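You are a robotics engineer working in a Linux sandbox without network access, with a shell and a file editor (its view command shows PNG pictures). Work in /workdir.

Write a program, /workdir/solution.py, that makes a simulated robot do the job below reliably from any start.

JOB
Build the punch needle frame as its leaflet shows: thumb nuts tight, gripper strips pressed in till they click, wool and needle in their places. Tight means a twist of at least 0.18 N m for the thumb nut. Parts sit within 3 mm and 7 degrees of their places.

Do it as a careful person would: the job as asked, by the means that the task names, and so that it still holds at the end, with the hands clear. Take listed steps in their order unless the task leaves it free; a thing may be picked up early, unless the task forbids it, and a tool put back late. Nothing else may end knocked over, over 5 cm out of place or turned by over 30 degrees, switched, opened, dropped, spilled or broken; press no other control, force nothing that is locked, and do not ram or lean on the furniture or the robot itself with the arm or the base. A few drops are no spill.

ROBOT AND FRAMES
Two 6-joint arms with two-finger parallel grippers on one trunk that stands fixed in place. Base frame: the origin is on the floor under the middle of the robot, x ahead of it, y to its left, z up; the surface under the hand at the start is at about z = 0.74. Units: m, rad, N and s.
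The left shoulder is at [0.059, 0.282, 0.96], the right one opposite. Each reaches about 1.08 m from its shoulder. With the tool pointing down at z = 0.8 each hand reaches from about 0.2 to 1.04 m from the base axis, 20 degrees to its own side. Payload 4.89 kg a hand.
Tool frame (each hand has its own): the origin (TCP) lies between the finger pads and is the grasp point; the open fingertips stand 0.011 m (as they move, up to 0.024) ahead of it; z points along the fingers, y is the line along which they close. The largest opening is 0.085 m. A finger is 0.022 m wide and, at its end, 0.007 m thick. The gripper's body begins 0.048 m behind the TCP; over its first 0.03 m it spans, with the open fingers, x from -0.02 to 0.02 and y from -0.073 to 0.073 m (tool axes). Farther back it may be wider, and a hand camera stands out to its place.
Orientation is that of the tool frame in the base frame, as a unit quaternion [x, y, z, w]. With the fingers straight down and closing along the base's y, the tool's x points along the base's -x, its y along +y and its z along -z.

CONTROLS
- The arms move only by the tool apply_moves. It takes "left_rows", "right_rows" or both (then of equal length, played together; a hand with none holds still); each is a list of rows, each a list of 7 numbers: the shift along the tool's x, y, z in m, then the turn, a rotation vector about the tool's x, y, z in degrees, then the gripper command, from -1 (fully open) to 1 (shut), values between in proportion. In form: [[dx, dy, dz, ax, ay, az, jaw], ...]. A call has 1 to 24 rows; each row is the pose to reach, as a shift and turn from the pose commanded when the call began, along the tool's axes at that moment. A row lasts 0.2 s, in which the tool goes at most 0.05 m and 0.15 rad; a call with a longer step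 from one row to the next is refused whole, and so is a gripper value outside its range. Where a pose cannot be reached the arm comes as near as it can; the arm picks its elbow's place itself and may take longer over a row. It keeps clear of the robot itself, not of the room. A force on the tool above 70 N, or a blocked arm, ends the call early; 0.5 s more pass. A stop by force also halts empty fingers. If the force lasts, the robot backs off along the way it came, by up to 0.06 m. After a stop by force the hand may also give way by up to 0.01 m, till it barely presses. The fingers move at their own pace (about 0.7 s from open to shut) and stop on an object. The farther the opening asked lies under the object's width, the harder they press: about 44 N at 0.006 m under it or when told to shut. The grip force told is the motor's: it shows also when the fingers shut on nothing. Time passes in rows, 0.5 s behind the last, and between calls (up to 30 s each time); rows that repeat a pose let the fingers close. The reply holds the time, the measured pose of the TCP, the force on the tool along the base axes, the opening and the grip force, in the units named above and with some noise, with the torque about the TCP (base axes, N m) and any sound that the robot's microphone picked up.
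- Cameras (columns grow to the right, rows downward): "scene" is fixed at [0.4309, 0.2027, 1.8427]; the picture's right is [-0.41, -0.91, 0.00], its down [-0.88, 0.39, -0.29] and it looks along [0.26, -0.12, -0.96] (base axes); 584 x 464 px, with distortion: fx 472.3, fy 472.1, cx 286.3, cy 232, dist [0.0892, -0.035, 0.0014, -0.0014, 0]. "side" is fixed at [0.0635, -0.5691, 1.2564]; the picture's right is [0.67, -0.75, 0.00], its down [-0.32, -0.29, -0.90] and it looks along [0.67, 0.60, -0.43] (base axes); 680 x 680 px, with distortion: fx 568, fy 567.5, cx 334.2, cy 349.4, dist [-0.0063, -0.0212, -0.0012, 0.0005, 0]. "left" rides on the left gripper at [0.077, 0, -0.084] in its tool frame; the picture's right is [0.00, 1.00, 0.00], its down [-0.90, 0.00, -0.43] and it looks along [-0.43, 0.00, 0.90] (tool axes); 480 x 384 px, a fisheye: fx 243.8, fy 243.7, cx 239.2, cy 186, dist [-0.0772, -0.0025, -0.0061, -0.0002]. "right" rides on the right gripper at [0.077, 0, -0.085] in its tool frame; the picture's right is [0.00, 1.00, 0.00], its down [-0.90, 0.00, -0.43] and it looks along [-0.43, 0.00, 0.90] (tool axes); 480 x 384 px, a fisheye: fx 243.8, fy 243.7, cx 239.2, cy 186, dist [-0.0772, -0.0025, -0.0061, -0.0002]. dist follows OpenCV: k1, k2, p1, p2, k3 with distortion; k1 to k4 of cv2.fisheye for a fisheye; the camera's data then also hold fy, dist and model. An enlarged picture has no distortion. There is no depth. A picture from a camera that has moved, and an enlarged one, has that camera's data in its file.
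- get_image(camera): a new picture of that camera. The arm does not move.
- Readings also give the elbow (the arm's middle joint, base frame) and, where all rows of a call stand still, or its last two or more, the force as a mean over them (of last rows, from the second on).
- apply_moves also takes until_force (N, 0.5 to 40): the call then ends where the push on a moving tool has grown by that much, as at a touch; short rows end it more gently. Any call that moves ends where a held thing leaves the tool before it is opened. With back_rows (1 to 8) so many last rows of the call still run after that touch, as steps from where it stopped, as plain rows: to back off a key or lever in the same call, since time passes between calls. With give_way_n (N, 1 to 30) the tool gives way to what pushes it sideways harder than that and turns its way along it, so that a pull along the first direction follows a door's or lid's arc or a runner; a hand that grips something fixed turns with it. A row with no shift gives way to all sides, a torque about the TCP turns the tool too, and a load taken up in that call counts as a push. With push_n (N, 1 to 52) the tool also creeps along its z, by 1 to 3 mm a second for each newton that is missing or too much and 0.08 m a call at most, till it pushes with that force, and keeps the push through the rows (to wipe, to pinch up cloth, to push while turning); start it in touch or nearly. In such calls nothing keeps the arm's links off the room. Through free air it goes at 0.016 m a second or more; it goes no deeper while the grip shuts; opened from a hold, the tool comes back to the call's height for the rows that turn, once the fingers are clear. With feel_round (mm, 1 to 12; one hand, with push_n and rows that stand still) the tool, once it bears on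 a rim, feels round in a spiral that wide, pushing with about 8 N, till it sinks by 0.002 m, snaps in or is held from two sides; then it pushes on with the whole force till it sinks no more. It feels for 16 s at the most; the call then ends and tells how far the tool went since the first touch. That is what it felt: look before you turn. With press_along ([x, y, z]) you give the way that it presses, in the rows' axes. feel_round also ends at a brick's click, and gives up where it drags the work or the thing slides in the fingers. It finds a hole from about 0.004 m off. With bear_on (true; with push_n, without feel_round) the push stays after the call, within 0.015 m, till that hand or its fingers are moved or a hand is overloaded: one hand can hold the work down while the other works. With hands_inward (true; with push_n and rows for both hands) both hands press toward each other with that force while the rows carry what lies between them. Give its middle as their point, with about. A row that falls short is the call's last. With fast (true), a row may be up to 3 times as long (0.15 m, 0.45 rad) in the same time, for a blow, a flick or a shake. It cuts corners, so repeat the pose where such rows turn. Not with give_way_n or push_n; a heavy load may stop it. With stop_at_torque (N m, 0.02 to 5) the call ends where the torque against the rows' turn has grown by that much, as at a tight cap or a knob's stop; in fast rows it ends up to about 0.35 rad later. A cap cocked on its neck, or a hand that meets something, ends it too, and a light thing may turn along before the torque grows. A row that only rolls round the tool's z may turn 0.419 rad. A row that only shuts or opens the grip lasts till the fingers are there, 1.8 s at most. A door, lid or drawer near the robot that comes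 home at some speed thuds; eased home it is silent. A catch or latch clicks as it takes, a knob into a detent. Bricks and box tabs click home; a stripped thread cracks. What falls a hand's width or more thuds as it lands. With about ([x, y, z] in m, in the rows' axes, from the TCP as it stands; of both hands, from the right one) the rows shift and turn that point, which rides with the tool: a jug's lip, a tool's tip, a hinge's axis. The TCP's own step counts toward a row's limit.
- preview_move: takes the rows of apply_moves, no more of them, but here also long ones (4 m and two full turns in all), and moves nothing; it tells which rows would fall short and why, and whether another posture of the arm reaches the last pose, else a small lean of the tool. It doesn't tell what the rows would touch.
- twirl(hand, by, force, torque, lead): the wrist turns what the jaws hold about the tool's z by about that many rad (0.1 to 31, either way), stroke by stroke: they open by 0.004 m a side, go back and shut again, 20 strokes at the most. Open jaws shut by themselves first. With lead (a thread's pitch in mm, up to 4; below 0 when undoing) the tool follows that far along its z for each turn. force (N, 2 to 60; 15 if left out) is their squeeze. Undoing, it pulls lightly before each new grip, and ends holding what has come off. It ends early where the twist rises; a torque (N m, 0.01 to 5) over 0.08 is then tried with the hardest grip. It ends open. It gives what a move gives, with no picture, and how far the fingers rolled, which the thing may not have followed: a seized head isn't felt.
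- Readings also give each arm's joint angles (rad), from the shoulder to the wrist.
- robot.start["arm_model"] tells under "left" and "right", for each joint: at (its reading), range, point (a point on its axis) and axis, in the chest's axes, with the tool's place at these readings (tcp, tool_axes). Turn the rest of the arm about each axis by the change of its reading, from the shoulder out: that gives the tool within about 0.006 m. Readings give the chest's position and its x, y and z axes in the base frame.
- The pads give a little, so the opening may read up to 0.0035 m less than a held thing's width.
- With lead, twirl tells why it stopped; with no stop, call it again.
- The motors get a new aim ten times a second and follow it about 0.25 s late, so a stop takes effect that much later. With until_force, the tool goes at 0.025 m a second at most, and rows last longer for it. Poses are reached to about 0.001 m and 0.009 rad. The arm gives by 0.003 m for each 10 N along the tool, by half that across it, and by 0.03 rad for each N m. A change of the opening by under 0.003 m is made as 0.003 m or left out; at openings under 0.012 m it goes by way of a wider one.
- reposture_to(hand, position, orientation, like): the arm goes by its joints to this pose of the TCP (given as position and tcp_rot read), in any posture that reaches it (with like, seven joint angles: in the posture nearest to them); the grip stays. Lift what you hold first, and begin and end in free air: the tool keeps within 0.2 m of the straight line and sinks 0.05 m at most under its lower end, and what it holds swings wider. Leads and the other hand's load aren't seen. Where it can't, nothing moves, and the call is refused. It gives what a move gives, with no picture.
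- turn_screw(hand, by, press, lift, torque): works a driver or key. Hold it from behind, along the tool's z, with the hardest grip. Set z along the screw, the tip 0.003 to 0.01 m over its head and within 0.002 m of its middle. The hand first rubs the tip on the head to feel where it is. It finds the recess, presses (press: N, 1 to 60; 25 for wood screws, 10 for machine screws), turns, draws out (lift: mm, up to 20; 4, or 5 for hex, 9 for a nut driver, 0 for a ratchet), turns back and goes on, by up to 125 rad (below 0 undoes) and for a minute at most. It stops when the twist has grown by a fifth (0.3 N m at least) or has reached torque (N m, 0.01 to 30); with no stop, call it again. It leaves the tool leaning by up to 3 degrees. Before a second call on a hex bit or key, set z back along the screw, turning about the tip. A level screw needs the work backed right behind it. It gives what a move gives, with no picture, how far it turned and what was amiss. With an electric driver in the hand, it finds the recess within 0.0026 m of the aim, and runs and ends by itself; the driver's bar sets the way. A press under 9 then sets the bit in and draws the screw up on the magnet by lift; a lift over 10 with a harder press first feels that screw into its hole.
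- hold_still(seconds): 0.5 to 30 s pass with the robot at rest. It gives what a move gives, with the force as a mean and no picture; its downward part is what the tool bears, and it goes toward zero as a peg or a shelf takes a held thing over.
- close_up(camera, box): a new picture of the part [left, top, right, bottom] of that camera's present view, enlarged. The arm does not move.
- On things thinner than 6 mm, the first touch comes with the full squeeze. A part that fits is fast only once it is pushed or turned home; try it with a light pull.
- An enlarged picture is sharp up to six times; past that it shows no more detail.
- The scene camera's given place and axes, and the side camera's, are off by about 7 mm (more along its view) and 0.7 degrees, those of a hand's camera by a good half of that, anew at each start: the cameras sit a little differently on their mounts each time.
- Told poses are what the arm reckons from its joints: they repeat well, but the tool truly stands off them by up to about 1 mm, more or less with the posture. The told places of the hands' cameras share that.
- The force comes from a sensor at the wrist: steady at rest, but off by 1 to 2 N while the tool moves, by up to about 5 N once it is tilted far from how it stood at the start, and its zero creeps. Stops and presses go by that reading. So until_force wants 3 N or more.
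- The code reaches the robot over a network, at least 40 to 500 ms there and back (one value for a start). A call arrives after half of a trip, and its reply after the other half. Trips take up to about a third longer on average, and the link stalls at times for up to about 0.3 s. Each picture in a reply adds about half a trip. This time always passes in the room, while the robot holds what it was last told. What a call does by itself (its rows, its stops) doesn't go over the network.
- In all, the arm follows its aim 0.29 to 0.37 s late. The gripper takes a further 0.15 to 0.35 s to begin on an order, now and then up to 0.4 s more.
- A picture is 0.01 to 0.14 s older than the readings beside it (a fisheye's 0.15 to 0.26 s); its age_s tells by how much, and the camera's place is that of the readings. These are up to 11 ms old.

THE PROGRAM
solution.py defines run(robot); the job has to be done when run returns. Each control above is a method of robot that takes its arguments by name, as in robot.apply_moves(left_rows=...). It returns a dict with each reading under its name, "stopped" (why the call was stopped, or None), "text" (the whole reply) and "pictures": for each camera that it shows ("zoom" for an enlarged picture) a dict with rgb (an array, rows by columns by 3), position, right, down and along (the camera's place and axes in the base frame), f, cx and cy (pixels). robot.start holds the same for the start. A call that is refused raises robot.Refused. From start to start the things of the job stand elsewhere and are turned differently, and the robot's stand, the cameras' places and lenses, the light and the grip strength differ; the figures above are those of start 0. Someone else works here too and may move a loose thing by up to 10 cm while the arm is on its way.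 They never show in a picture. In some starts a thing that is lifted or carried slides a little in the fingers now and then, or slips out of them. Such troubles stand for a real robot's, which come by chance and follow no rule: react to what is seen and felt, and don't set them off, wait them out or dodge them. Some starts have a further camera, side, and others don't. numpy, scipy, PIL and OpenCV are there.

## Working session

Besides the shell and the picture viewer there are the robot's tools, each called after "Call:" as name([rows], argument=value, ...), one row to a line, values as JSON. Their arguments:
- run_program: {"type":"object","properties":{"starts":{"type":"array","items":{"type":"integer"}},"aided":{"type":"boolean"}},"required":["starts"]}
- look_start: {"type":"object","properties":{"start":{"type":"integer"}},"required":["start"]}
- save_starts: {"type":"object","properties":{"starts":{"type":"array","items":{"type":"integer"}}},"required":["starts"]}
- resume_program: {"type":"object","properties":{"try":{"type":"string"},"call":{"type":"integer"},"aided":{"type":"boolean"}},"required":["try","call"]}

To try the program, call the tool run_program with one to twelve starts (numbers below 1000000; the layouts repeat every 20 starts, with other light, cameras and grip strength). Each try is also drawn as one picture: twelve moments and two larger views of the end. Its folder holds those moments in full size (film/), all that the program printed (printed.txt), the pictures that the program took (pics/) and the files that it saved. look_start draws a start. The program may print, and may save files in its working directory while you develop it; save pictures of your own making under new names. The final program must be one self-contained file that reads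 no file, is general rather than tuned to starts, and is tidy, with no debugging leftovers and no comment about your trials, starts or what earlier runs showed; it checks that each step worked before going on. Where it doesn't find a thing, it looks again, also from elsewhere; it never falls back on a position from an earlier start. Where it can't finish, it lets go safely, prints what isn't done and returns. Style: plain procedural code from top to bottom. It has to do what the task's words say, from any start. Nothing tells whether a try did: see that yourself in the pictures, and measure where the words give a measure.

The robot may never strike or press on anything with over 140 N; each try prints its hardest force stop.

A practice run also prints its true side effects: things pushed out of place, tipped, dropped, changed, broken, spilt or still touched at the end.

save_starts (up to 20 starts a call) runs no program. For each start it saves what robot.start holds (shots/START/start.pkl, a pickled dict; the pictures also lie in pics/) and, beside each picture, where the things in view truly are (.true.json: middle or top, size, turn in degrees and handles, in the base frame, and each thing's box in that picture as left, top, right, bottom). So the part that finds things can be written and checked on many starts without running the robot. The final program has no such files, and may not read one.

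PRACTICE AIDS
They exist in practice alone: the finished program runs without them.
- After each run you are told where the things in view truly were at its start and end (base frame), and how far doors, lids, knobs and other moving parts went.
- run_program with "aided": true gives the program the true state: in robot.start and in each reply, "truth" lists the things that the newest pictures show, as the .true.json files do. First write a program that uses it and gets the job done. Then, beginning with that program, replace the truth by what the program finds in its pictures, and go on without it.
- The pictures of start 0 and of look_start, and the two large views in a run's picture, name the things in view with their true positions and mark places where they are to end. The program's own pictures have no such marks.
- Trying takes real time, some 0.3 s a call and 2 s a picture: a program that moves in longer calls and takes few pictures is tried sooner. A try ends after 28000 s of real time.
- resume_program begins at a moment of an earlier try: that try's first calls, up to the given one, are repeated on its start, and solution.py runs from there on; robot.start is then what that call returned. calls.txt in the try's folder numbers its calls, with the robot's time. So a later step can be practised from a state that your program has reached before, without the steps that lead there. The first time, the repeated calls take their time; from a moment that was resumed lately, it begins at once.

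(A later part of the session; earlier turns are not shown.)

```bash
cd /workdir && cat src/p2_see.py
```

```text
# ---------------------------------------------------------------- seeing

LENS = pose((0.077, 0, -0.0845), (0, -0.4457, 0)) @ pose(turn=(0, 0, np.pi / 2))
SIGHT = unit(np.array([-0.22, 0, 1]))  # a line of sight that passes the fingers
GOOD, CLEAR = 0.45, 0.76  # qualities of a fit: to be believed, and beyond doubt

mount = {hand: np.eye(4) for hand in HANDS}  # how each camera sits off its told place
wood = {hand: np.array([0.23, -0.37, 5.24]) for hand in HANDS}  # the base's tint in each camera


def pixels(picture, points):
    """Where points, given in the camera's frame, show in the picture."""
    return points[..., :2] / np.maximum(points[..., 2:], 1e-3) * picture["f"] + picture["centre"]


def eye_of(picture):
    """The true pose of the camera that took a picture."""
    return picture["told"] @ mount[picture["hand"]]


def sample(image, at):
    """The image at those pixels, and which of them lie in it."""
    column, row = np.rint(at[..., 0]).astype(int), np.rint(at[..., 1]).astype(int)
    inside = (column > 2) & (row > 2) & (column < image.shape[1] - 3) & (row < image.shape[0] - 3)
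    return image[row * inside, column * inside], inside


def snap(hand, points, margin=0.01):
    """An enlarged picture of the points, with a mask of what the hands leave free."""
    camera = link["cameras"][hand]
    local = put(inv(tool[hand] @ LENS), points)
    angle = np.minimum(np.arctan2(norm(local[:, :2], axis=1), local[:, 2]), 0.8)
    at = unit(local[:, :2]) * (angle * (1 + camera["dist"][0] * angle ** 2) * camera["f"])[:, None]
    height, width = camera["rgb"].shape[:2]
    half = np.clip(np.ptp(at, axis=0).max() / 2 + margin / norm(local, axis=1).min() * camera["f"], 30, 165)
    middle = (at.min(0) + at.max(0)) / 2 + [camera["cx"], camera["cy"]]
    middle = np.clip(middle, half, [width - half, height - half])
    shot = call("close_up", camera=hand, box=[int(v) for v in (*middle - half, *middle + half)])["pictures"]["zoom"]
    axes = Rotation.from_matrix(np.stack([shot["right"], shot["down"], shot["along"]], 1))
    picture = dict(hand=hand, told=pose(shot["position"], axes.as_rotvec()), f=shot["f"],
                   centre=np.array([shot["cx"], shot["cy"]]), rgb=shot["rgb"], maps={},
                   smooth=cv2.GaussianBlur(shot["rgb"].astype(np.float32), (0, 0), 0.7))
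    free = np.ones(shot["rgb"].shape[:2], np.uint8)
    for block in gripper(readings[hand + "_opening"])[:9]:
        corners = put(inv(eye_of(picture)) @ tool[hand], shell(block, 1.0, -0.002))
        at = np.clip(pixels(picture, corners), -3000, 3000).astype(np.int32)
        cv2.fillConvexPoly(free, cv2.convexHull(at), 0)
    picture["free"] = free
    picture["beside"] = [(gripper(readings[OTHER[hand] + "_opening"]), tool[OTHER[hand]])]
    return picture


def outline(kind, eye):
    """Points and directions along the edges that an eye (in the thing's frame) sees of it."""
    edges = [kind["edges"]]
    for block in kind["solids"][kind["solids"][:, 6] > 0]:
        away = (eye - block[:3])[:2]
        radius_at_eye = block[3:5].mean() + (block[4] - block[3]) * (eye[2] - block[2]) / (2 * block[5])
        for side in (-1, 1) if norm(away) > 1.1 * abs(radius_at_eye) else ():
            angle = np.arctan2(away[1], away[0]) + side * np.arccos(radius_at_eye / norm(away))
            out = np.array([np.cos(angle), np.sin(angle), 0])
            edges.append(stroke(block[:3] + out * block[3] - UP * block[5],
                                block[:3] + out * block[4] + UP * block[5], kind["spacing"]))
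    edges = np.vstack(edges)
    return edges[~hidden(kind["own"], edges[:, :3], eye, 0.0003)]


def screens(picture, thing):
    """What may hide a thing in a picture: the other things, held or not, and the other hand."""
    return pack(picture["beside"] + [(t["kind"]["solids"], t["pose"]) for t in things if t is not thing])


def unhidden(picture, screen, seen_as, points):
    """Which of a thing's points show; seen_as is its pose in the camera's frame."""
    eye = eye_of(picture)
    free, inside = sample(picture["free"], pixels(picture, put(seen_as, points)))
    return inside & (free > 0) & ~hidden(screen, put(eye @ seen_as, points), eye[:3, 3], 0.0007)


def match_edges(picture, kind, screen, seen_as, width):
    """Pairs the outline with the steps in colour nearby: points, normals, pixels and weights."""
    edges = outline(kind, inv(seen_as)[:3, 3])
    edges = edges[unhidden(picture, screen, seen_as, edges[:, :3])]
    at = pixels(picture, put(seen_as, edges[:, :3]))
    along = unit(pixels(picture, put(seen_as, edges[:, :3] + 1e-4 * edges[:, 3:])) - at)
    normal = along[:, ::-1] * [1, -1]
    if not len(edges):
        return edges[:, :3], normal, at, np.zeros(0)
    offsets = np.arange(-int(2.5 * width) - 3, int(2.5 * width) + 4)
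    profile = 0
    for aside in (-1.2, 0, 1.2):
        line = ((at + aside * along)[:, None] + offsets[:, None] * normal[:, None]).astype(np.float32)
        profile += cv2.remap(picture["smooth"], line, None, cv2.INTER_LINEAR, borderMode=cv2.BORDER_REPLICATE) / 3
    change = norm(profile[:, 2:] - profile[:, :-2], axis=2)
    before, here, after = change[:, :-2], change[:, 1:-1], change[:, 2:]
    peak = (here > before) & (here >= after) & (here > 7)
    offsets = offsets[2:-2] + peak * 0.5 * (before - after) / np.minimum(before - 2 * here + after, -1e-6)
    best = np.arange(len(at)), (np.minimum(here * peak, 60) * np.exp(-0.5 * (offsets / (1.5 * width)) ** 2)).argmax(1)
    return edges[:, :3], normal, at + offsets[best][:, None] * normal, np.minimum((here * peak)[best], 40) / 40


def align(views, seen_as, leeway, reach):
    """Fits x so that for each of the views (picture, thing) the thing, at its pose seen_as(x) in the camera's
    frame, meets the edges. leeway is how far each x is likely from 0; reach is how far off the edges may be, in m."""
    x, leeway = np.zeros(len(leeway)), np.array(leeway)
    screen = [screens(picture, thing) for picture, thing in views]
    widest = max(reach * p["f"] / norm(put(T, t["kind"]["middle"])) for (p, t), T in zip(views, seen_as(x)))
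    for width in np.r_[np.geomspace(max(widest, 1.5), 1, 6), 1]:
        pairs = [match_edges(p, t["kind"], s, T, width) for (p, t), s, T in zip(views, screen, seen_as(x))]

        def misfit(x):
            return np.concatenate([((pixels(p, put(T, points)) - at) * normal).sum(1)
                                   for (p, _), T, (points, normal, at, _) in zip(views, seen_as(x), pairs)])

        errors, strength, step = misfit(x), np.concatenate([pair[3] for pair in pairs]), 0 * x
        slopes = np.stack([(misfit(x + 1e-5 * axis) - errors) / 1e-5 for axis in np.eye(len(x))], 1)
        for _ in range(6):
            weights = 0.1 * strength / (1 + ((errors + slopes @ step) / width) ** 2) ** 2 / width
            normal_matrix = slopes.T @ (slopes * weights[:, None]) + np.diag(leeway ** -2.0)
            step = -np.linalg.solve(normal_matrix, slopes.T @ (weights * errors) + x / leeway ** 2)
        x = x + step
    return x


def tints(rgb):
    """Colours as log red/green, log blue/green and log green."""
    logs = np.log(rgb.astype(np.float32) + 8)
    return np.stack([logs[..., 0] - logs[..., 1], logs[..., 2] - logs[..., 1], logs[..., 1]], -1)


def likeness(rgb, hand, kind):
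    """From 0 to 1: how well colours go with that kind of thing."""
    tint, spread = kind["tint"]
    glare = np.interp(rgb[..., :1], (240, 253), (1, 1.8))
    return np.exp(-(((tints(rgb) - wood[hand] - tint) / spread / glare) ** 2).sum(-1) ** 2 / 8)


def quality(picture, parts):
    """From 0 to 1: how well the picture's edges and colours bear out the parts at their poses."""
    found = []
    for part in parts:
        kind, seen_as, screen = part["kind"], inv(eye_of(picture)) @ part["pose"], screens(picture, part)
        slack = max(1.2, 0.0007 * picture["f"] / norm(put(seen_as, kind["middle"])))
        points, normal, at, strength = match_edges(picture, kind, screen, seen_as, slack / 1.2)
        met = (norm(pixels(picture, put(seen_as, points)) - at, axis=1) < slack) * np.minimum(2 * strength, 1)
        skin = kind["skin"][~hidden(kind["own"], kind["skin"], inv(seen_as)[:3, 3], 0.0003)]
        skin = skin[unhidden(picture, screen, seen_as, skin)]
        colours = sample(picture["smooth"], pixels(picture, put(seen_as, skin)))[0]
        found.append((met, normal, likeness(colours, picture["hand"], kind)))
    met, normal, alike = (np.concatenate(column) for column in zip(*found))
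    if len(met) < 20 or len(alike) < 3:
        return 0.0
    by_direction = inv(normal.T @ normal + np.eye(2)) @ ((normal.T * met) @ normal + 0.5 * np.eye(2))
    weakest = np.linalg.eigvals(by_direction).real.min()
    return met.mean() ** 0.65 * weakest ** 0.35 * min(1, (0.7 if parts[0].get("hand") else 0.5) + alike.mean())


def refit(pictures, thing, leeway, reach, frame=None):
    """Corrects a thing's pose (the base's with the legs and rails on it); leeway holds for shifts and turns
    in frame (default: about its middle, in base axes). Returns the worst of the pictures' qualities."""
    frame = pose(middle_of(thing)) if frame is None else frame
    move(thing, thing["pose"])
    parts = [thing] + [t for t in riders(thing) if t["name"] in ("leg", "long rail", "short rail")]
    views = list(itertools.product(pictures, parts))
    chains = [(inv(eye_of(p)) @ frame, inv(frame) @ t["pose"]) for p, t in views]

    def seen_as(x):
        change = pose(x[:3], x[3:])
        return [outer @ change @ inner for outer, inner in chains]

    x = align(views, seen_as, leeway, reach)
    move(thing, frame @ pose(x[:3], x[3:]) @ chains[0][1])
    return min(quality(picture, parts) for picture in pictures)


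def settle(pictures, thing, leeway, scatter, tries, frame=None, enough=CLEAR):
    """Refits a thing, and until the fit is good enough does so again from poses scattered around; keeps the best."""
    frame = pose(middle_of(thing)) if frame is None else frame
    start, chance = thing["pose"], np.random.default_rng(0)
    best = (-1, 0.0, start)
    for k in range(tries):
        size = 0 if k < 2 else 0.3 + 0.7 * k / tries
        x = size * chance.normal(size=6) * scatter
        around = best[2] if k % 2 else start
        thing["pose"] = frame @ pose(x[:3], x[3:]) @ inv(frame) @ around
        score = refit(pictures, thing, leeway, 0.003, frame)
        change = inv(frame) @ thing["pose"] @ inv(start) @ frame
        far = norm(np.r_[change[:3, 3], turn_of(change)] / np.add(scatter, leeway))
        best = max(best, (score - 0.04 * far, score, thing["pose"]), key=lambda trial: trial[0])
        if best[1] > enough:
            break
    move(thing, best[2])
    return best[1]


def coarse_maps(picture, scale):
    """The picture shrunk, and for eight directions how clear an edge runs near each pixel."""
    if scale not in picture["maps"]:
        small = cv2.resize(picture["smooth"], None, fx=scale, fy=scale, interpolation=cv2.INTER_AREA)
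        dx, dy = (cv2.Sobel(small, -1, *order) / 4 for order in ((1, 0), (0, 1)))
        change = [norm(np.cos(a) * dx + np.sin(a) * dy, axis=2) for a in np.arange(8) * np.pi / 8]
        clear = np.clip((np.stack(change, -1) - np.stack(change[4:] + change[:4], -1) - 4) / 24, 0, 1)
        clear = 0.6 * cv2.dilate(clear, np.ones((3, 3))) + 0.4 * clear
        free = cv2.resize(picture["free"], small.shape[1::-1], interpolation=cv2.INTER_NEAREST)
        picture["maps"][scale] = small, np.float32(np.vstack(clear.transpose(2, 0, 1))), np.float32(free)
    return picture["maps"][scale]


def guesses(picture, name, around, radius, upset=False):
    """Likely poses of such a thing within radius of a point, each after its rough score.
    An upset thing may lie on any side, and on top of others."""
    kind, eye = KINDS[name], eye_of(picture)
    view, step = inv(eye), np.clip(kind["size"] / 50, 0.002, 0.006)
    scale = min(1.0, round(2 * norm(eye[:3, 3] - around) / picture["f"] / step * 20) / 20 + 0.05)
    small, clear, free = coarse_maps(picture, scale)
    alike = np.float32(likeness(small, picture["hand"], kind)) * free
    alike_nearby = cv2.dilate(alike, np.ones([int(0.032 / step) + 1] * 2))
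    spots = grid(*[np.arange(-radius, radius + step, step) + middle for middle in around[:2]], [TABLE])
    if name not in FIXTURES:
        spots[:, 2] = floor_at(spots)
    if upset:
        tops = np.c_[spots[:, :2], top_at(spots, 0.3 * kind["size"])]
        spots = np.vstack([spots, tops[tops[:, 2] > TABLE + 0.04]])

    def where(points, shifts):
        """The shrunk picture's pixels of the points, for each of the shifts."""
        local = [np.add.outer(a, b, dtype=np.float32) for a, b in zip(put(view, shifts).T, view[:3, :3] @ points.T)]
        zoom, centre = np.float32(picture["f"] * scale) / local[2], np.float32((picture["centre"] + 0.5) * scale - 0.5)
        return local[0] * zoom + centre[0], local[1] * zoom + centre[1]

    def read(image, at):
        return cv2.remap(image, *at, cv2.INTER_NEAREST)

    found = []
    for rest in kind["rests"][:None if upset else 1]:
        upright = rest[2, 2] > 0.9
        span = 2 * np.pi / (kind["folds"] if upright else 1)
        extent = norm(put(rest, kind["hull"])[:, :2], axis=1).max()
        count = 1 if upright and kind["folds"] > 4 else int(span * extent / step / 1.5) + 1
        yaws = np.linspace(0, span, count, endpoint=False)
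        hopeful, inside = sample(alike_nearby, np.hstack(where(put(rest, [kind["middle"]]), spots)))
        places = spots[inside & (hopeful > 0.5)]
        tiles = np.floor((places[:, :2] - around[:2]) / max(0.08, extent) + 0.5) @ [1, 100]
        for tile, yaw in itertools.product(np.unique(tiles), yaws):
            shifts = places[tiles == tile]
            T = flat(0, 0, 0, yaw) @ rest
            local_eye = put(inv(T), eye[:3, 3] - shifts.mean(0))
            skin = kind["skin"][::len(kind["skin"]) // 60 + 1]
            at = where(put(T, skin[~hidden(kind["own"], skin, local_eye, 0.0003)]), shifts)
            colour = np.minimum(read(alike, at).sum(1) / np.maximum(read(free, at).sum(1), 1) / 0.7, 1)
            shifts, colour = shifts[colour > 0.5], colour[colour > 0.5]
            if not len(shifts):
                continue
            edges = outline(kind, local_eye)
            edges = edges[::len(edges) // 70 + 1]
            at = where(put(T, edges[:, :3]), shifts)
            ahead = where(put(T, edges[:, :3] + 1e-3 * edges[:, 3:]), shifts[:1])
            direction = np.rint(np.arctan2(at[0][:1] - ahead[0], ahead[1] - at[1][:1]) * 8 / np.pi) % 8
            shown = read(free, at)
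            edge = (read(clear, (at[0], at[1] + direction * len(free))) * shown).sum(1)
            scores = colour * edge / np.maximum(shown.sum(1), 0.8 * len(edges))
            found += [(scores[i], shifted(T, shifts[i])) for i in np.argsort(-scores)[:40] if scores[i] > 0.25]
    best, tried = [], []
    for score, T in sorted(found, key=lambda pair: -pair[0]):
< truncated lines 265-283 >
... 0])


# Leeways: how far a pose is likely to be off, as three shifts and three turns.
LEVEL = (0.01, 0.01, 0.001, 0.002, 0.002, 0.1)
UNSURE = (0.01, 0.01, 0.008, 0.015, 0.015, 0.1)
CLOSE = (0.002, 0.002, 0.001, 0.002, 0.002, 0.02)
SWAYING = (0.002, 0.002, 0.0001, 0.001, 0.001, 0.001)
# Stages of a fit (bar, leeway, scatter, tries): flat or anyhow on the table; unmoved, slid or swung in the fingers.
LYING = [(0, (0.004, 0.004, 0.001, 0.002, 0.002, 0.04), (0.004, 0.004, 0.001, 0, 0, 0.04), 6),
         (CLEAR, (0.005, 0.005, 0.005, 0.04, 0.04, 0.05), (0.005, 0.005, 0.005, 0.06, 0.06, 0.06), 16)]
HELD = [(0, (0.001, 0.0005, 0.0003, 0.002, 0.003, 0.004), (0, 0, 0, 0, 0, 0), 1),
        (CLEAR, (0.003, 0.001, 0.001, 0.004, 0.03, 0.01), (0.007, 0, 0.007, 0, 0.15, 0), 36),
        (GOOD, (0.003, 0.001, 0.003, 0.004, 0.1, 0.01), (0.007, 0, 0.007, 0, 0.9, 0), 50)]


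def lies_low(kind, T):
    """Whether a thing lies flat on the table or a floor."""
    return np.abs(T[2, :3]).max() > 0.9999 and put(T, kind["hull"])[:, 2].min() < floor_at(T[None, :3, 3])[0] + 0.002


def spot(views, name, upset=False, leeway=LEVEL):
    """Adds and returns the clearest such thing, not known yet, in the views (picture, point, radius); or None."""
    kind, trials, finds = KINDS[name], [], []
    reach, scatter = np.clip(kind["size"] / 60, 0.002, 0.005), max(0.003, kind["size"] / 30)
    for picture, around, radius in views:
        for rough, T in (upset_guesses if upset else guesses)(picture, name, around, radius):
            trial, raised = dict(name=name, kind=kind, pose=T), upset and not lies_low(kind, T)
            score = refit([picture], trial, UNSURE if raised else leeway, reach)
            if score > (0.3 if raised else GOOD) and has_room(trial):
                trials.append((score + 2 * rough, rough, picture, trial, raised))
    for _, rough, picture, trial, raised in sorted(trials, key=lambda entry: -entry[0])[:5 if upset else 1]:
        spread = (scatter, scatter, 0.005 * raised, 0, 0, 0.01)
        score = settle([picture], trial, UNSURE if raised else leeway, spread, 30, enough=0.9)
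        if score > GOOD and has_room(trial):
            finds.append((score + rough - 0.03 * raised, trial["pose"]))
    return add(name, max(finds, key=lambda pair: pair[0])[1]) if finds else None


def relocate(picture, fixture):
    """Finds a fixture again that may have been moved; it keeps its pose unless it clearly was."""
    before, trials = fixture["pose"], []
    for _, T in [(1, before)] + guesses(picture, fixture["name"], before[:3, 3], 0.13):
        T = flat(*T[:2, 3], before[2, 3], turn_of(T)[2])
        fixture["pose"] = min((T, T @ flat(0, 0, 0, np.pi)), key=lambda T: apart(T, before)[1])
        trials.append((refit([picture], fixture, LEVEL, 0.005) + 0.03 * (not trials), fixture["pose"]))
    fixture["pose"] = max(trials, key=lambda pair: pair[0])[1]
    score = settle([picture], fixture, LEVEL, (0.01, 0.01, 0, 0, 0, 0.01), 30, enough=0.9)
    off, askew = apart(fixture["pose"], before)
    move(fixture, fixture["pose"] if score > GOOD and (off > 0.003 or askew > 0.015) else before)


def viewpoint(hand, point, distance, like):
    """A tool pose, as like the given one as reach and room allow, whose camera looks at the point."""
    poses, costs = [], []
    for lean, yaw in itertools.product(LEANS, np.arange(-5, 7) * np.pi / 6):
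        T = pose(turn=lean) @ flat(0, 0, 0, yaw) @ pose(turn=turn_of(like))
        poses.append(shifted(T, point - put(T, LENS[:3, 3] + distance * SIGHT)))
        costs.append(norm(lean) + 0.3 * abs(yaw))
    spare, _, _, joints = posture(hand, np.array(poses))
    packed, balls = obstacles(), hand_balls(hand)
    usable = (spare > 0.01) & (arm_clearance(packed, joints) > 0.02)
    for k in np.argsort(costs):
        if usable[k] and poses[k][2, 2] < -0.5 and clearance(packed, poses[k], balls, 0.02) >= 0.02:
            return poses[k]
    raise Setback(f"the {hand} hand cannot look there")


def look(hand, point, distance, radius, like=DOWN):
    """Goes to look at what lies within radius of a point."""
    travel(hand, viewpoint(hand, point, distance, like))
    return snap(hand, point + radius * np.array([[1, 0, 0], [-1, 0, 0], [0, 1, 0], [0, -1, 0]]), 0)


def calibrate(hand, base):
    """Finds how the camera truly sits on the hand, and the wood's colour, from views of the base."""
    pictures, sightings = [], []
    views = (0, 0, 0, 0.4), (1.4, 0.3, 0.04, 0.3), (0, -0.3, 0, 0.27), (-1.4, 0, -0.04, 0.3)
    for yaw, lean, aside, distance in views:
        point = put(base["pose"], (aside, 0, 0))
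        like = flat(0, 0, 0, yaw) @ DOWN @ pose(turn=(0, lean, 0))
        picture = look(hand, point, distance, 0.2, like)
        before = base["pose"]
        forget(base)
        seen = spot([(picture, before[:3, 3], 0.025)], "base", leeway=UNSURE)
        things[:] = [t for t in things if t["name"] != "base"] + [base]
        if seen:
            pictures.append(picture)
            sightings.append(inv(eye_of(picture)) @ seen["pose"])
    if len(pictures) < 3:
        raise Setback("the base does not show where it was")
    corners = shell(base["kind"]["solids"][0], 1.0)
    leeway = np.array([0.02, 0.02, 0.001, 1e-4, 1e-4, 0.1] + [0.004] * 3 + [0.008] * 3)

    def seen_as(x):
        return [inv(p["told"] @ pose(x[6:9], x[9:])) @ base["pose"] @ pose(x[:3], x[3:6]) for p in pictures]

    def misfit(x):
        errors = [pixels(p, put(T, corners)) - pixels(p, put(S, corners))
                  for p, T, S in zip(pictures, seen_as(x), sightings)]
        return np.r_[np.ravel(errors) / 3, x / leeway]

    rough = least_squares(misfit, np.zeros(12), x_scale=leeway, loss="soft_l1").x
    x = rough + align([(picture, base) for picture in pictures], lambda x: seen_as(rough + x), leeway, 0.004)
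    base["pose"], mount[hand] = base["pose"] @ pose(x[:3], x[3:6]), pose(x[6:9], x[9:])
    if min(quality(picture, [base]) for picture in pictures) < GOOD:
        raise Setback("the views of the base do not agree")
    board = grid(np.linspace(-0.12, 0.1, 20), np.linspace(-0.06, 0.06, 20), [0])
    at = pixels(pictures[0], put(inv(eye_of(pictures[0])) @ base["pose"], board))
    wood[hand] = np.median(tints(sample(pictures[0]["smooth"], at)[0]), 0)


def find_pins(pictures, strip):
    """Rolls a strip's pose to the side on which the pictures show its rows of pins."""
    kind, T = strip["kind"], strip["pose"]
    along = np.arange(0.005 - kind["size"] / 2, kind["size"] / 2 - 0.005, 0.0005)
    rolls = [turned(T, T[:3, 0] * k * np.pi / 2, middle_of(strip)) for k in range(4)]
    ripples = []
    for roll in rolls:
        ripple = 0
        for picture, row in itertools.product(pictures, (-0.0035, 0, 0.0035)):
            seen_as, strongest = inv(eye_of(picture)) @ roll, 0
            for aside, height in itertools.product((-0.0007, 0, 0.0007), (0.0145, 0.0153)):
                line = grid(along, [row + aside], [height])
                shows = unhidden(picture, screens(picture, strip), seen_as, line)
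                shows &= ~hidden(kind["own"], line, inv(seen_as)[:3, 3], 0)
                if shows.sum() > 60:
                    grey = sample(picture["rgb"], pixels(picture, put(seen_as, line[shows])))[0].mean(1)
                    steps = np.clip(np.diff(grey), -60, 60)
                    strongest = max(strongest, abs((steps * np.exp(2j * np.pi * along[shows][1:] / 0.004)).mean()))
            ripple += strongest
        ripples.append(ripple)
    if max(ripples) < 2:
        ripples = [-roll[2, 2] for roll in rolls]
    strip["pose"] = rolls[int(np.argmax(ripples))]


def nearer_hand(point):
    return "left" if point[1] > 0.05 else "right"


def picture_of(hand, thing, margin=0.02):
    return snap(hand, put(thing["pose"], thing["kind"]["hull"]), margin)


def two_views(hand, thing, margin):
    """Pictures of a thing from aslant and from above."""
    yaw, pictures = np.arcsin(length_of(thing)[1]), []
    for lean in ((0.4 * HANDS[hand], 0, 0), (0, 0, 0)):
        like = flat(0, 0, 0, yaw) @ DOWN @ pose(turn=lean)
        travel(hand, viewpoint(hand, middle_of(thing), 0.19 + 0.35 * thing["kind"]["size"], like))
        pictures.append(picture_of(hand, thing, margin))
    return pictures


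def measure(pictures, thing, stages=LYING, frame=None):
    """Fits a thing in stages that give it more and more freedom, and returns the quality of the fit. A stage is
    run only if the quality so far is under its bar, and counts only if it does clearly better."""
    start, score = thing["pose"], -1
    for bar, leeway, scatter, tries in stages:
        if score < bar:
            kept, thing["pose"] = thing["pose"], thing["pose"] if score > GOOD else start
            freer = settle(pictures, thing, leeway, scatter, tries, frame)
            thing["pose"], score = (thing["pose"], freer) if freer > score + 0.06 else (kept, score)
    return score


def reconsider(pictures, thing, score):
    """Tries whether a thing lies upside down or, if its fit is not clear, otherwise than was thought."""
    rivals = [turned(thing["pose"], np.pi * thing["pose"][:3, 0], middle_of(thing))] * (thing["name"] == "nut")
    forget(thing)
    if score < CLEAR:
        rivals += [T for _, T in upset_guesses(pictures[-1], thing["name"], middle_of(thing), 0.04)]
    trials = [dict(thing, pose=T) for T in rivals]
    trials = [(refit(pictures, trial, UNSURE, 0.004), trial) for trial in trials]
    things.append(thing)
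    for better, trial in sorted(trials, key=lambda pair: -pair[0]):
        before, thing["pose"] = thing["pose"], trial["pose"]
        if better > max(score + 0.03, GOOD) and has_room(thing):
            return measure(pictures, thing)
        thing["pose"] = before
    return score


def examine(thing):
    """Measures a loose thing from two sides; forgets it, and returns None, if the pictures do not bear it out."""
    for _ in range(2):
        expected = middle_of(thing)
        try:
            pictures = two_views(nearer_hand(expected), thing, 0.03)
        except Setback:
            return forget(thing)
        score = reconsider(pictures, thing, measure(pictures, thing))
        if score < GOOD or norm(middle_of(thing) - expected) < 0.012:
            break
    if "strip" in thing["name"]:
        find_pins(pictures, thing)
        score = measure(pictures, thing)
    if score < GOOD:
        return forget(thing)
    thing["quality"] = score
    level(thing)
    return thing


def level(thing):
    """Takes a thing that lies nearly flat, and nearly on a floor or in its socket, to do so exactly."""
    T, middle = thing["pose"], middle_of(thing)
    axis = np.abs(T[2, :3]).argmax()
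    lean = np.cross(T[:3, axis] * np.sign(T[2, axis]), UP)
    if norm(lean) < 0.05 and norm(lean) * thing["kind"]["size"] < 0.004:
        thing["pose"] = turned(T, lean, middle)
        sockets = [(rack["pose"] @ socket)[:3, 3] for rack in named("rack")
                   for name, socket in SOCKETS if name == thing["name"]]
        support = max([*floor_at(middle[None])] + [z for *xy, z in sockets if norm(middle[:2] - xy) < 0.01])
        gap = put(thing["pose"], thing["kind"]["hull"])[:, 2].min() - support
        thing["pose"] = shifted(thing["pose"], -gap * UP * (abs(gap) < 0.0035))


def hunt(name, hint, everywhere):
    """Searches for such a thing near the hint, or all over the table, from two sides. A find that is not clear
    counts only if no better one turns up. None if there is none."""
    centre, finds = named("base")[0]["pose"][:3, 3], []
    points = grid(centre[0] + np.array([-0.24, 0.02]), centre[1] + np.arange(-2, 3) * 0.27, [TABLE])
    points = [np.r_[hint[:2], TABLE], *points[np.argsort(norm(points - hint, axis=1))][:None if everywhere else 2]]
    for yaw, point in itertools.product((0, 1.5), points):
        with suppress(Setback):
            picture = look(nearer_hand(point), point, 0.38, 0.21, flat(0, 0, 0, yaw) @ DOWN)
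            thing = spot([(picture, point, 0.19)], name, upset=True)
            if thing and examine(thing):
                forget(thing)
                finds += [dict(thing, stray=thing["quality"] < 0.85)] * has_room(thing)
        if finds and finds[-1]["quality"] > CLEAR:
            break
    things.extend(sorted(finds, key=lambda thing: thing["quality"])[-1:])
    return things[-1] if finds else None


def find_base():
    """Finds the base and sets up both hand cameras on it."""
    for x, y, yaw in ((0.72, 0.1, 0), (0.62, -0.15, 0), (0.62, 0.35, 0), (0.72, 0.1, 1.5), (0.55, 0.1, -1.5)):
        point = np.array([x, y, TABLE])
        picture = look(nearer_hand(point), point, 0.5, 0.3, flat(0, 0, 0, yaw) @ DOWN)
        base = spot([(picture, point, 0.2)], "base", leeway=UNSURE)
        if base:
            base["pose"] = flat(*base["pose"][:2, 3], TABLE + 0.024, turn_of(base["pose"])[2])
            try:
                for hand in HANDS:
                    calibrate(hand, base)
                return base
            except Setback:
                forget(base)
    raise Setback("the base was not found")


def check_trays():
    """Looks whether a tray has been moved; what is in it has then moved with it."""
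    for holder in named("wide tray", "narrow tray"):
        before = holder["pose"]
        contents = [t for t in named("rack", *HOLDS) if not t["hand"] and is_over(holder, middle_of(t))]
        with suppress(Setback):
            relocate(look(nearer_hand(before[:3, 3]), before[:3, 3], 0.45, 0.28), holder)
        for thing in contents:
            thing["pose"] = holder["pose"] @ inv(before) @ thing["pose"]


def survey(base):
    """Finds the trays around the base, and the parts in and near them."""
    views, racks = [], []
    for hand, x, y, name in (("right", -0.06, -0.33, "wide tray"), ("right", -0.2, 0, "narrow tray"),
                             ("left", -0.05, 0.36, "wide tray")):
        point = np.r_[base["pose"][:2, 3] + [x, y], TABLE]
        for yaw in (0, 1.5):
            views.append((look(hand, point, 0.45, 0.26, flat(0, 0, 0, yaw) @ DOWN), point, 0.3))
            holder = spot([(views[-1][0], point, 0.14)], name)
            if holder:
                holder["pose"] = flat(*holder["pose"][:2, 3], TABLE, turn_of(holder["pose"])[2])
                break
    for holder, (picture, _, _), yaw in itertools.product(named("wide tray"), views, (0, np.pi)):
        T = holder["pose"] @ flat(0, 0, 0, yaw)
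        trials = [dict(name=name, kind=KINDS[name], pose=T @ socket) for name, socket in SOCKETS]
        racks.append((np.mean([refit([picture], trial, CLOSE, 0.002) for trial in trials]), T))
    if racks and max(score for score, _ in racks) > 0.3:
        T = max(racks, key=lambda pair: pair[0])[1]
        for name, socket in [("rack", np.eye(4))] + SOCKETS:
            add(name, T @ socket)
    for name, count in LOOSE_PARTS.items():
        for _ in range(count):
            spot(views, name, upset="strip" in name)
```

```bash
cd /workdir && cat src/p1_arm.py
```

```text
# ---------------------------------------------------------------- the arms

HANDS = {"left": 1, "right": -1}
OTHER = {"left": "right", "right": "left"}
DOWN = pose(turn=(0, np.pi, 0))
COMPASS = np.arange(8) * np.pi / 4
LEANS = [(0, 0, 0)] + [(size * np.cos(a), size * np.sin(a), 0) for size in (0.2, 0.4, 0.6) for a in COMPASS]
WIDEST = 0.085
GIVE = 0.0003  # how far the arm yields to each newton

link, readings = {}, {}  # the robot and its cameras' data; its latest readings
tool, aim, jaws = {}, {}, {}  # for each hand: the measured pose, the commanded pose and the commanded opening
clicks = []  # where the hands were when a click was heard


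def note(reply):
    """Takes in the readings of a reply; held things move with their hands."""
    readings.update(reply)
    for hand in HANDS:
        turn = Rotation.from_quat(readings[hand + "_tcp_rot"]).as_rotvec()
        tool[hand] = pose(readings[hand + "_position"], turn)
        if "snap" in str(reply.get("heard")):
            clicks.append(tool[hand][:3, 3])
    for thing in things:
        if thing["hand"]:
            thing["pose"] = tool[thing["hand"]] @ thing["grip"]
    return reply


def clicked(thing):
    """Whether it is a strip, and a click has been heard while a hand worked there."""
    return "strip" in thing["name"] and any(norm(click - middle_of(thing)) < 0.075 for click in clicks)


def call(control, **arguments):
    """Works one of the robot's controls."""
    try:
        return note(getattr(link["robot"], control)(**arguments))
    except link["robot"].Refused as refusal:
        raise Setback(f"{control} was refused: {refusal}")


def posture(hand, poses):
    """For tool poses: the reach to spare, the last joint's angle, the arm's heading, and points
    along wrist and forearm. The spare reach is negative where a joint would near its limit."""
    side, z = HANDS[hand], poses[:, :3, 2]
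    shoulder = np.array([0.06, 0.42 * side, 0.96])
    wrist = poses[:, :3, 3] - 0.242 * z
    out = wrist - shoulder
    radius = norm(out[:, :2], axis=1)
    heading = np.arctan2(out[:, 1], out[:, 0]) + side * np.arcsin(0.1336 / np.maximum(radius, 0.14))
    across = np.c_[-np.sin(heading), np.cos(heading), 0 * heading]
    ahead = unit(np.cross(z, across))
    knuckle = wrist - 0.0997 * ahead
    forearm = knuckle + 0.1336 * side * across
    stretch = norm(forearm - shoulder, axis=1)
    roll = np.arctan2(-(poses[:, :3, 0] * np.cross(z, ahead)).sum(1), -(poses[:, :3, 0] * ahead).sum(1))
    sound = ((np.abs(roll) < 2.95) & (np.abs((z * across).sum(1)) < 0.93) & (stretch > 0.27)
             & (radius > 0.25) & (np.abs(heading) < 1.7) & (ahead[:, 2] > -0.9))
    joints = np.stack([wrist + 0.08 * z, wrist, knuckle, forearm], 1)
    return np.where(sound, 0.8155 - stretch, -1), roll, heading, joints


def fingertip(opening):
    """How far the fingertips stand ahead of the TCP."""
    return 0.011 + 0.935 * (np.sqrt(0.05715 ** 2 - (opening / 2 - 0.0049) ** 2) - 0.043)


def gripper(opening):
    """The gripper's blocks in the tool frame: fingertips, fingers, knuckles, then palm, body and camera."""
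    gap, tip = opening * 500, fingertip(opening) * 1000
    pairs = [(22, 7, tip - 6, tip, gap + 3.5), (22, 13, tip - 40, tip - 6, gap + 6.5),
             (39, 30, tip - 58, tip - 38, gap + 16), (39, 50, -90, tip - 58, 40 + gap / 5)]
    return np.array([box(*pair[:4], y=side * pair[4]) for pair in pairs for side in (-1, 1)]
                    + [box(40, 50, -70, -48), box(60, 75, -100, -62), rod(80, -170, -100),
                       box(34, 30, -115, -75, 83), box(50, 40, -125, -105, 50), box(24, 40, -120, -75, -48)])


@lru_cache
def balls_at(opening):
    spacings = [0.005] * 2 + [0.008] * 2 + [0.018] * 4 + [0.008] + [0.024] * 5
    radii = [0.0008] * 2 + [0.0025] * 2 + [0.009] * 4 + [0.004] + [0.012] * 5
    shells = map(shell, gripper(opening), spacings, radii)
    return np.vstack([np.c_[points, np.full(len(points), radius)] for points, radius in zip(shells, radii)])


def gripper_balls(opening):
    """The gripper as balls in the tool frame: rows of x, y, z and radius."""
    return balls_at(round(opening * 2000) / 2000)


def clearance(packed, T, balls, enough):
    """The least gap between balls that ride at pose T and the blocks, up to enough."""
    points, least = put(T, balls[:, :3]), enough
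    middle = points.mean(0)
    packed = near(packed, middle, (norm(points - middle, axis=1) + balls[:, 3]).max() + enough)
    if len(packed[0]):
        least = min(least, (distances(packed, points) - balls[:, 3]).min())
    return least


def arm_clearance(packed, joints):
    """For each posture: the gap between the arm and the blocks."""
    return distances(packed, joints.reshape(-1, 3)).min(0).reshape(len(joints), -1).min(1) - 0.06


def hand_balls(hand):
    """The hand as it is now, with what it holds."""
    balls, load = gripper_balls(readings[hand + "_opening"]), held_by(hand)
    if load:
        points = put(load["grip"], load["kind"]["hull"])
        balls = np.vstack([balls, np.c_[points, np.full(len(points), 0.002)]])
    return balls


def slide(start, end, step):
    """Poses along a straight line and the shortest turn."""
    turn, shift = turn_of(end @ inv(start)), end[:3, 3] - start[:3, 3]
    count = int(max(norm(shift) / step, norm(turn) / 0.1)) + 1
    return [shifted(turned(start, turn * k / count, start[:3, 3]), shift * k / count) for k in range(1, count + 1)]


def glide(hand, start, end, step):
    """Poses along a straight line, turning the way round that keeps the wrist within its range."""
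    _, roll, heading, _ = posture(hand, np.array([start, end]))
    ends = []
    for T in (start, end):
        lean = unit(np.cross(-UP, T[:3, 2])) * np.arccos(np.clip(-T[2, 2], -1, 1))
        level = pose(turn=-lean) @ T @ DOWN
        ends.append(np.r_[T[:3, 3], lean, np.arctan2(level[1, 0], level[0, 0])])
    change = ends[1] - ends[0]
    change[6] += 2 * np.pi * round((np.diff(heading - roll)[0] - change[6]) / (2 * np.pi))
    count = int(max(norm(change[:3]) / step, (norm(change[3:6]) + abs(change[6])) / 0.135)) + 1
    steps = [ends[0] + change * k / count for k in range(1, count + 1)]
    return [pose(s[:3], s[3:6]) @ flat(0, 0, 0, s[6]) @ DOWN for s in steps]


def rows(hand, poses):
    """The rows of apply_moves that lead through the poses."""
    steps = inv(aim[hand]) @ np.array(poses)
    jaw = np.full(len(steps), np.clip(1 - 2 * jaws[hand] / WIDEST, -1, 1))
    return {hand + "_rows": np.c_[steps[:, :3, 3], np.degrees(turn_of(steps)), jaw].tolist()}


def apart(a, b):
    """The distance and the angle between two poses."""
    return norm(a[:3, 3] - b[:3, 3]), norm(turn_of(a @ inv(b)))


def holds(hand, thing):
    return readings[hand + "_opening"] > thing["width"] - 0.0055 and readings[hand + "_grip_force"] > 3


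def steer(hand, poses, **options):
    """Sends the hand through the poses and checks its load; returns why it was stopped, if it was."""
    stopped, load = call("apply_moves", **rows(hand, poses), **options)["stopped"], held_by(hand)
    if load and not holds(hand, load):
        aim[hand] = tool[hand]
        lose(load)
        raise Setback(f"the {load['name']} has slipped out")
    return stopped


def follow(hand, poses):
    """Moves through free air and comes to rest."""
    poses = list(poses) + [poses[-1]]
    for first in range(0, len(poses), 22):
        stretch = poses[first:first + 22]
        stopped = steer(hand, stretch)
        aim[hand] = stretch[-1]
        off, askew = apart(aim[hand], tool[hand])
        if stopped or (off > 0.0015 or askew > 0.015) and norm(readings[hand + "_contact_force"]) < 4:
            aim[hand] = tool[hand]
        if stopped or off > 0.015 or askew > 0.1:
            raise Setback(f"the {hand} hand did not get through: {stopped or 'it fell short'}")


def feel(hand, shift, force=5.0, step=0.005):
    """Moves in a straight line until something is touched; returns the length that was left."""
    start, way = aim[hand], unit(shift)
    poses = slide(start, shifted(start, shift), max(step, norm(shift) / 23))
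    if not steer(hand, poses, until_force=force):
        aim[hand] = poses[-1]
        return 0.0
    gone = (tool[hand] - start)[:3, 3] @ way
    aim[hand] = shifted(start, gone * way)
    return max(norm(shift) - gone, 1e-4)


def rise(hand, height):
    """Lifts the hand by feel; False if something holds it down."""
    return feel(hand, height * UP, 8) == 0


def press(hand, force, seconds, shift=(0, 0, 0), **options):
    """Presses straight down with that force, moving by shift meanwhile, then eases off."""
    shares = np.clip(np.linspace(-0.4, 1, round(seconds * 5)), 0, 1)
    poses = [shifted(aim[hand], share * np.array(shift)) for share in shares]
    stopped = steer(hand, poses, push_n=force, press_along=(-aim[hand][2, :3]).tolist(), **options)
    bearing = shifted(aim[hand], (tool[hand] - aim[hand])[:3, 3])
    aim[hand] = bearing
    if not stopped:
        aim[hand] = shifted(bearing, -GIVE * readings[hand + "_contact_force"][2] * UP)
        follow(hand, [bearing])


def set_jaws(hand, opening):
    """Opens or shuts the fingers; returns the opening that they reach."""
    jaws[hand] = opening
    if call("apply_moves", **rows(hand, [aim[hand]] * 2))["stopped"]:
        aim[hand] = tool[hand]
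    return readings[hand + "_opening"]


def ways_to(hand, goal):
    """Ways to the goal that rise, cross and sink again: the lowest first."""
    start, step = aim[hand], 0.022 if held_by(hand) else 0.04
    shoulder = np.array([0.06, 0.42 * HANDS[hand], 0.96])
    for height in np.arange(min(start[2, 3], goal[2, 3]), 1.25, 0.02):
        for inward in (0, 0.03, 0.08):
            tops = []
            for T in (start, goal):
                rise = max(height - T[2, 3], 0)
                back = unit((shoulder - T[:3, 3]) * [1, 1, 0]) * min(inward, rise)
                tops.append(shifted(T, rise * UP + back))
            yield slide(start, tops[0], 0.75 * step), glide(hand, *tops, step), slide(tops[1], goal, 0.75 * step)


def hand_bodies(hand):
    """The hand and what it holds, as blocks with their poses."""
    loads = [(t["kind"]["solids"], t["pose"]) for t in things if t["hand"] == hand]
    return [(gripper(readings[hand + "_opening"]), tool[hand])] + loads


def travel(hand, goal, alone=True):
    """Takes the hand, with its load, to the goal by a way that is clear and within reach."""
    if alone:
        park(OTHER[hand])
    packed, balls = obstacles(more=hand_bodies(OTHER[hand])), hand_balls(hand)
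    at_ends = [clearance(packed, T, balls, 0.012) - 0.002 for T in (aim[hand], goal)]
    for up, across, down in ways_to(hand, goal):
        way = np.array([aim[hand], *up, *across, *down])
        spare, roll, _, joints = posture(hand, way)
        if spare.min() < min(spare[0], 0) or np.abs(np.diff(roll)).max() > 1:
            continue
        if arm_clearance(packed, joints).min() < 0:
            continue
        stages = (([up[-1], *across], 0.012), ([aim[hand], *up], at_ends[0]), ([across[-1], *down], at_ends[1]))
        if all(clearance(packed, T, balls, needed) >= needed for poses, needed in stages
               for a, b in zip(poses, poses[1:]) for T in slide(a, b, 0.014)):
            moving = [b for a, b in zip(way, way[1:]) if sum(apart(a, b)) > 1e-6]
            return follow(hand, moving or [goal])
    raise Setback(f"the {hand} hand has no clear way")


def park(hand):
    """Takes a hand out of the way, to its own side."""
    resting = flat(0.38, 0.56 * HANDS[hand], 1.1) @ DOWN
    if apart(aim[hand], resting)[0] > 0.02:
        travel(hand, resting, alone=False)
```

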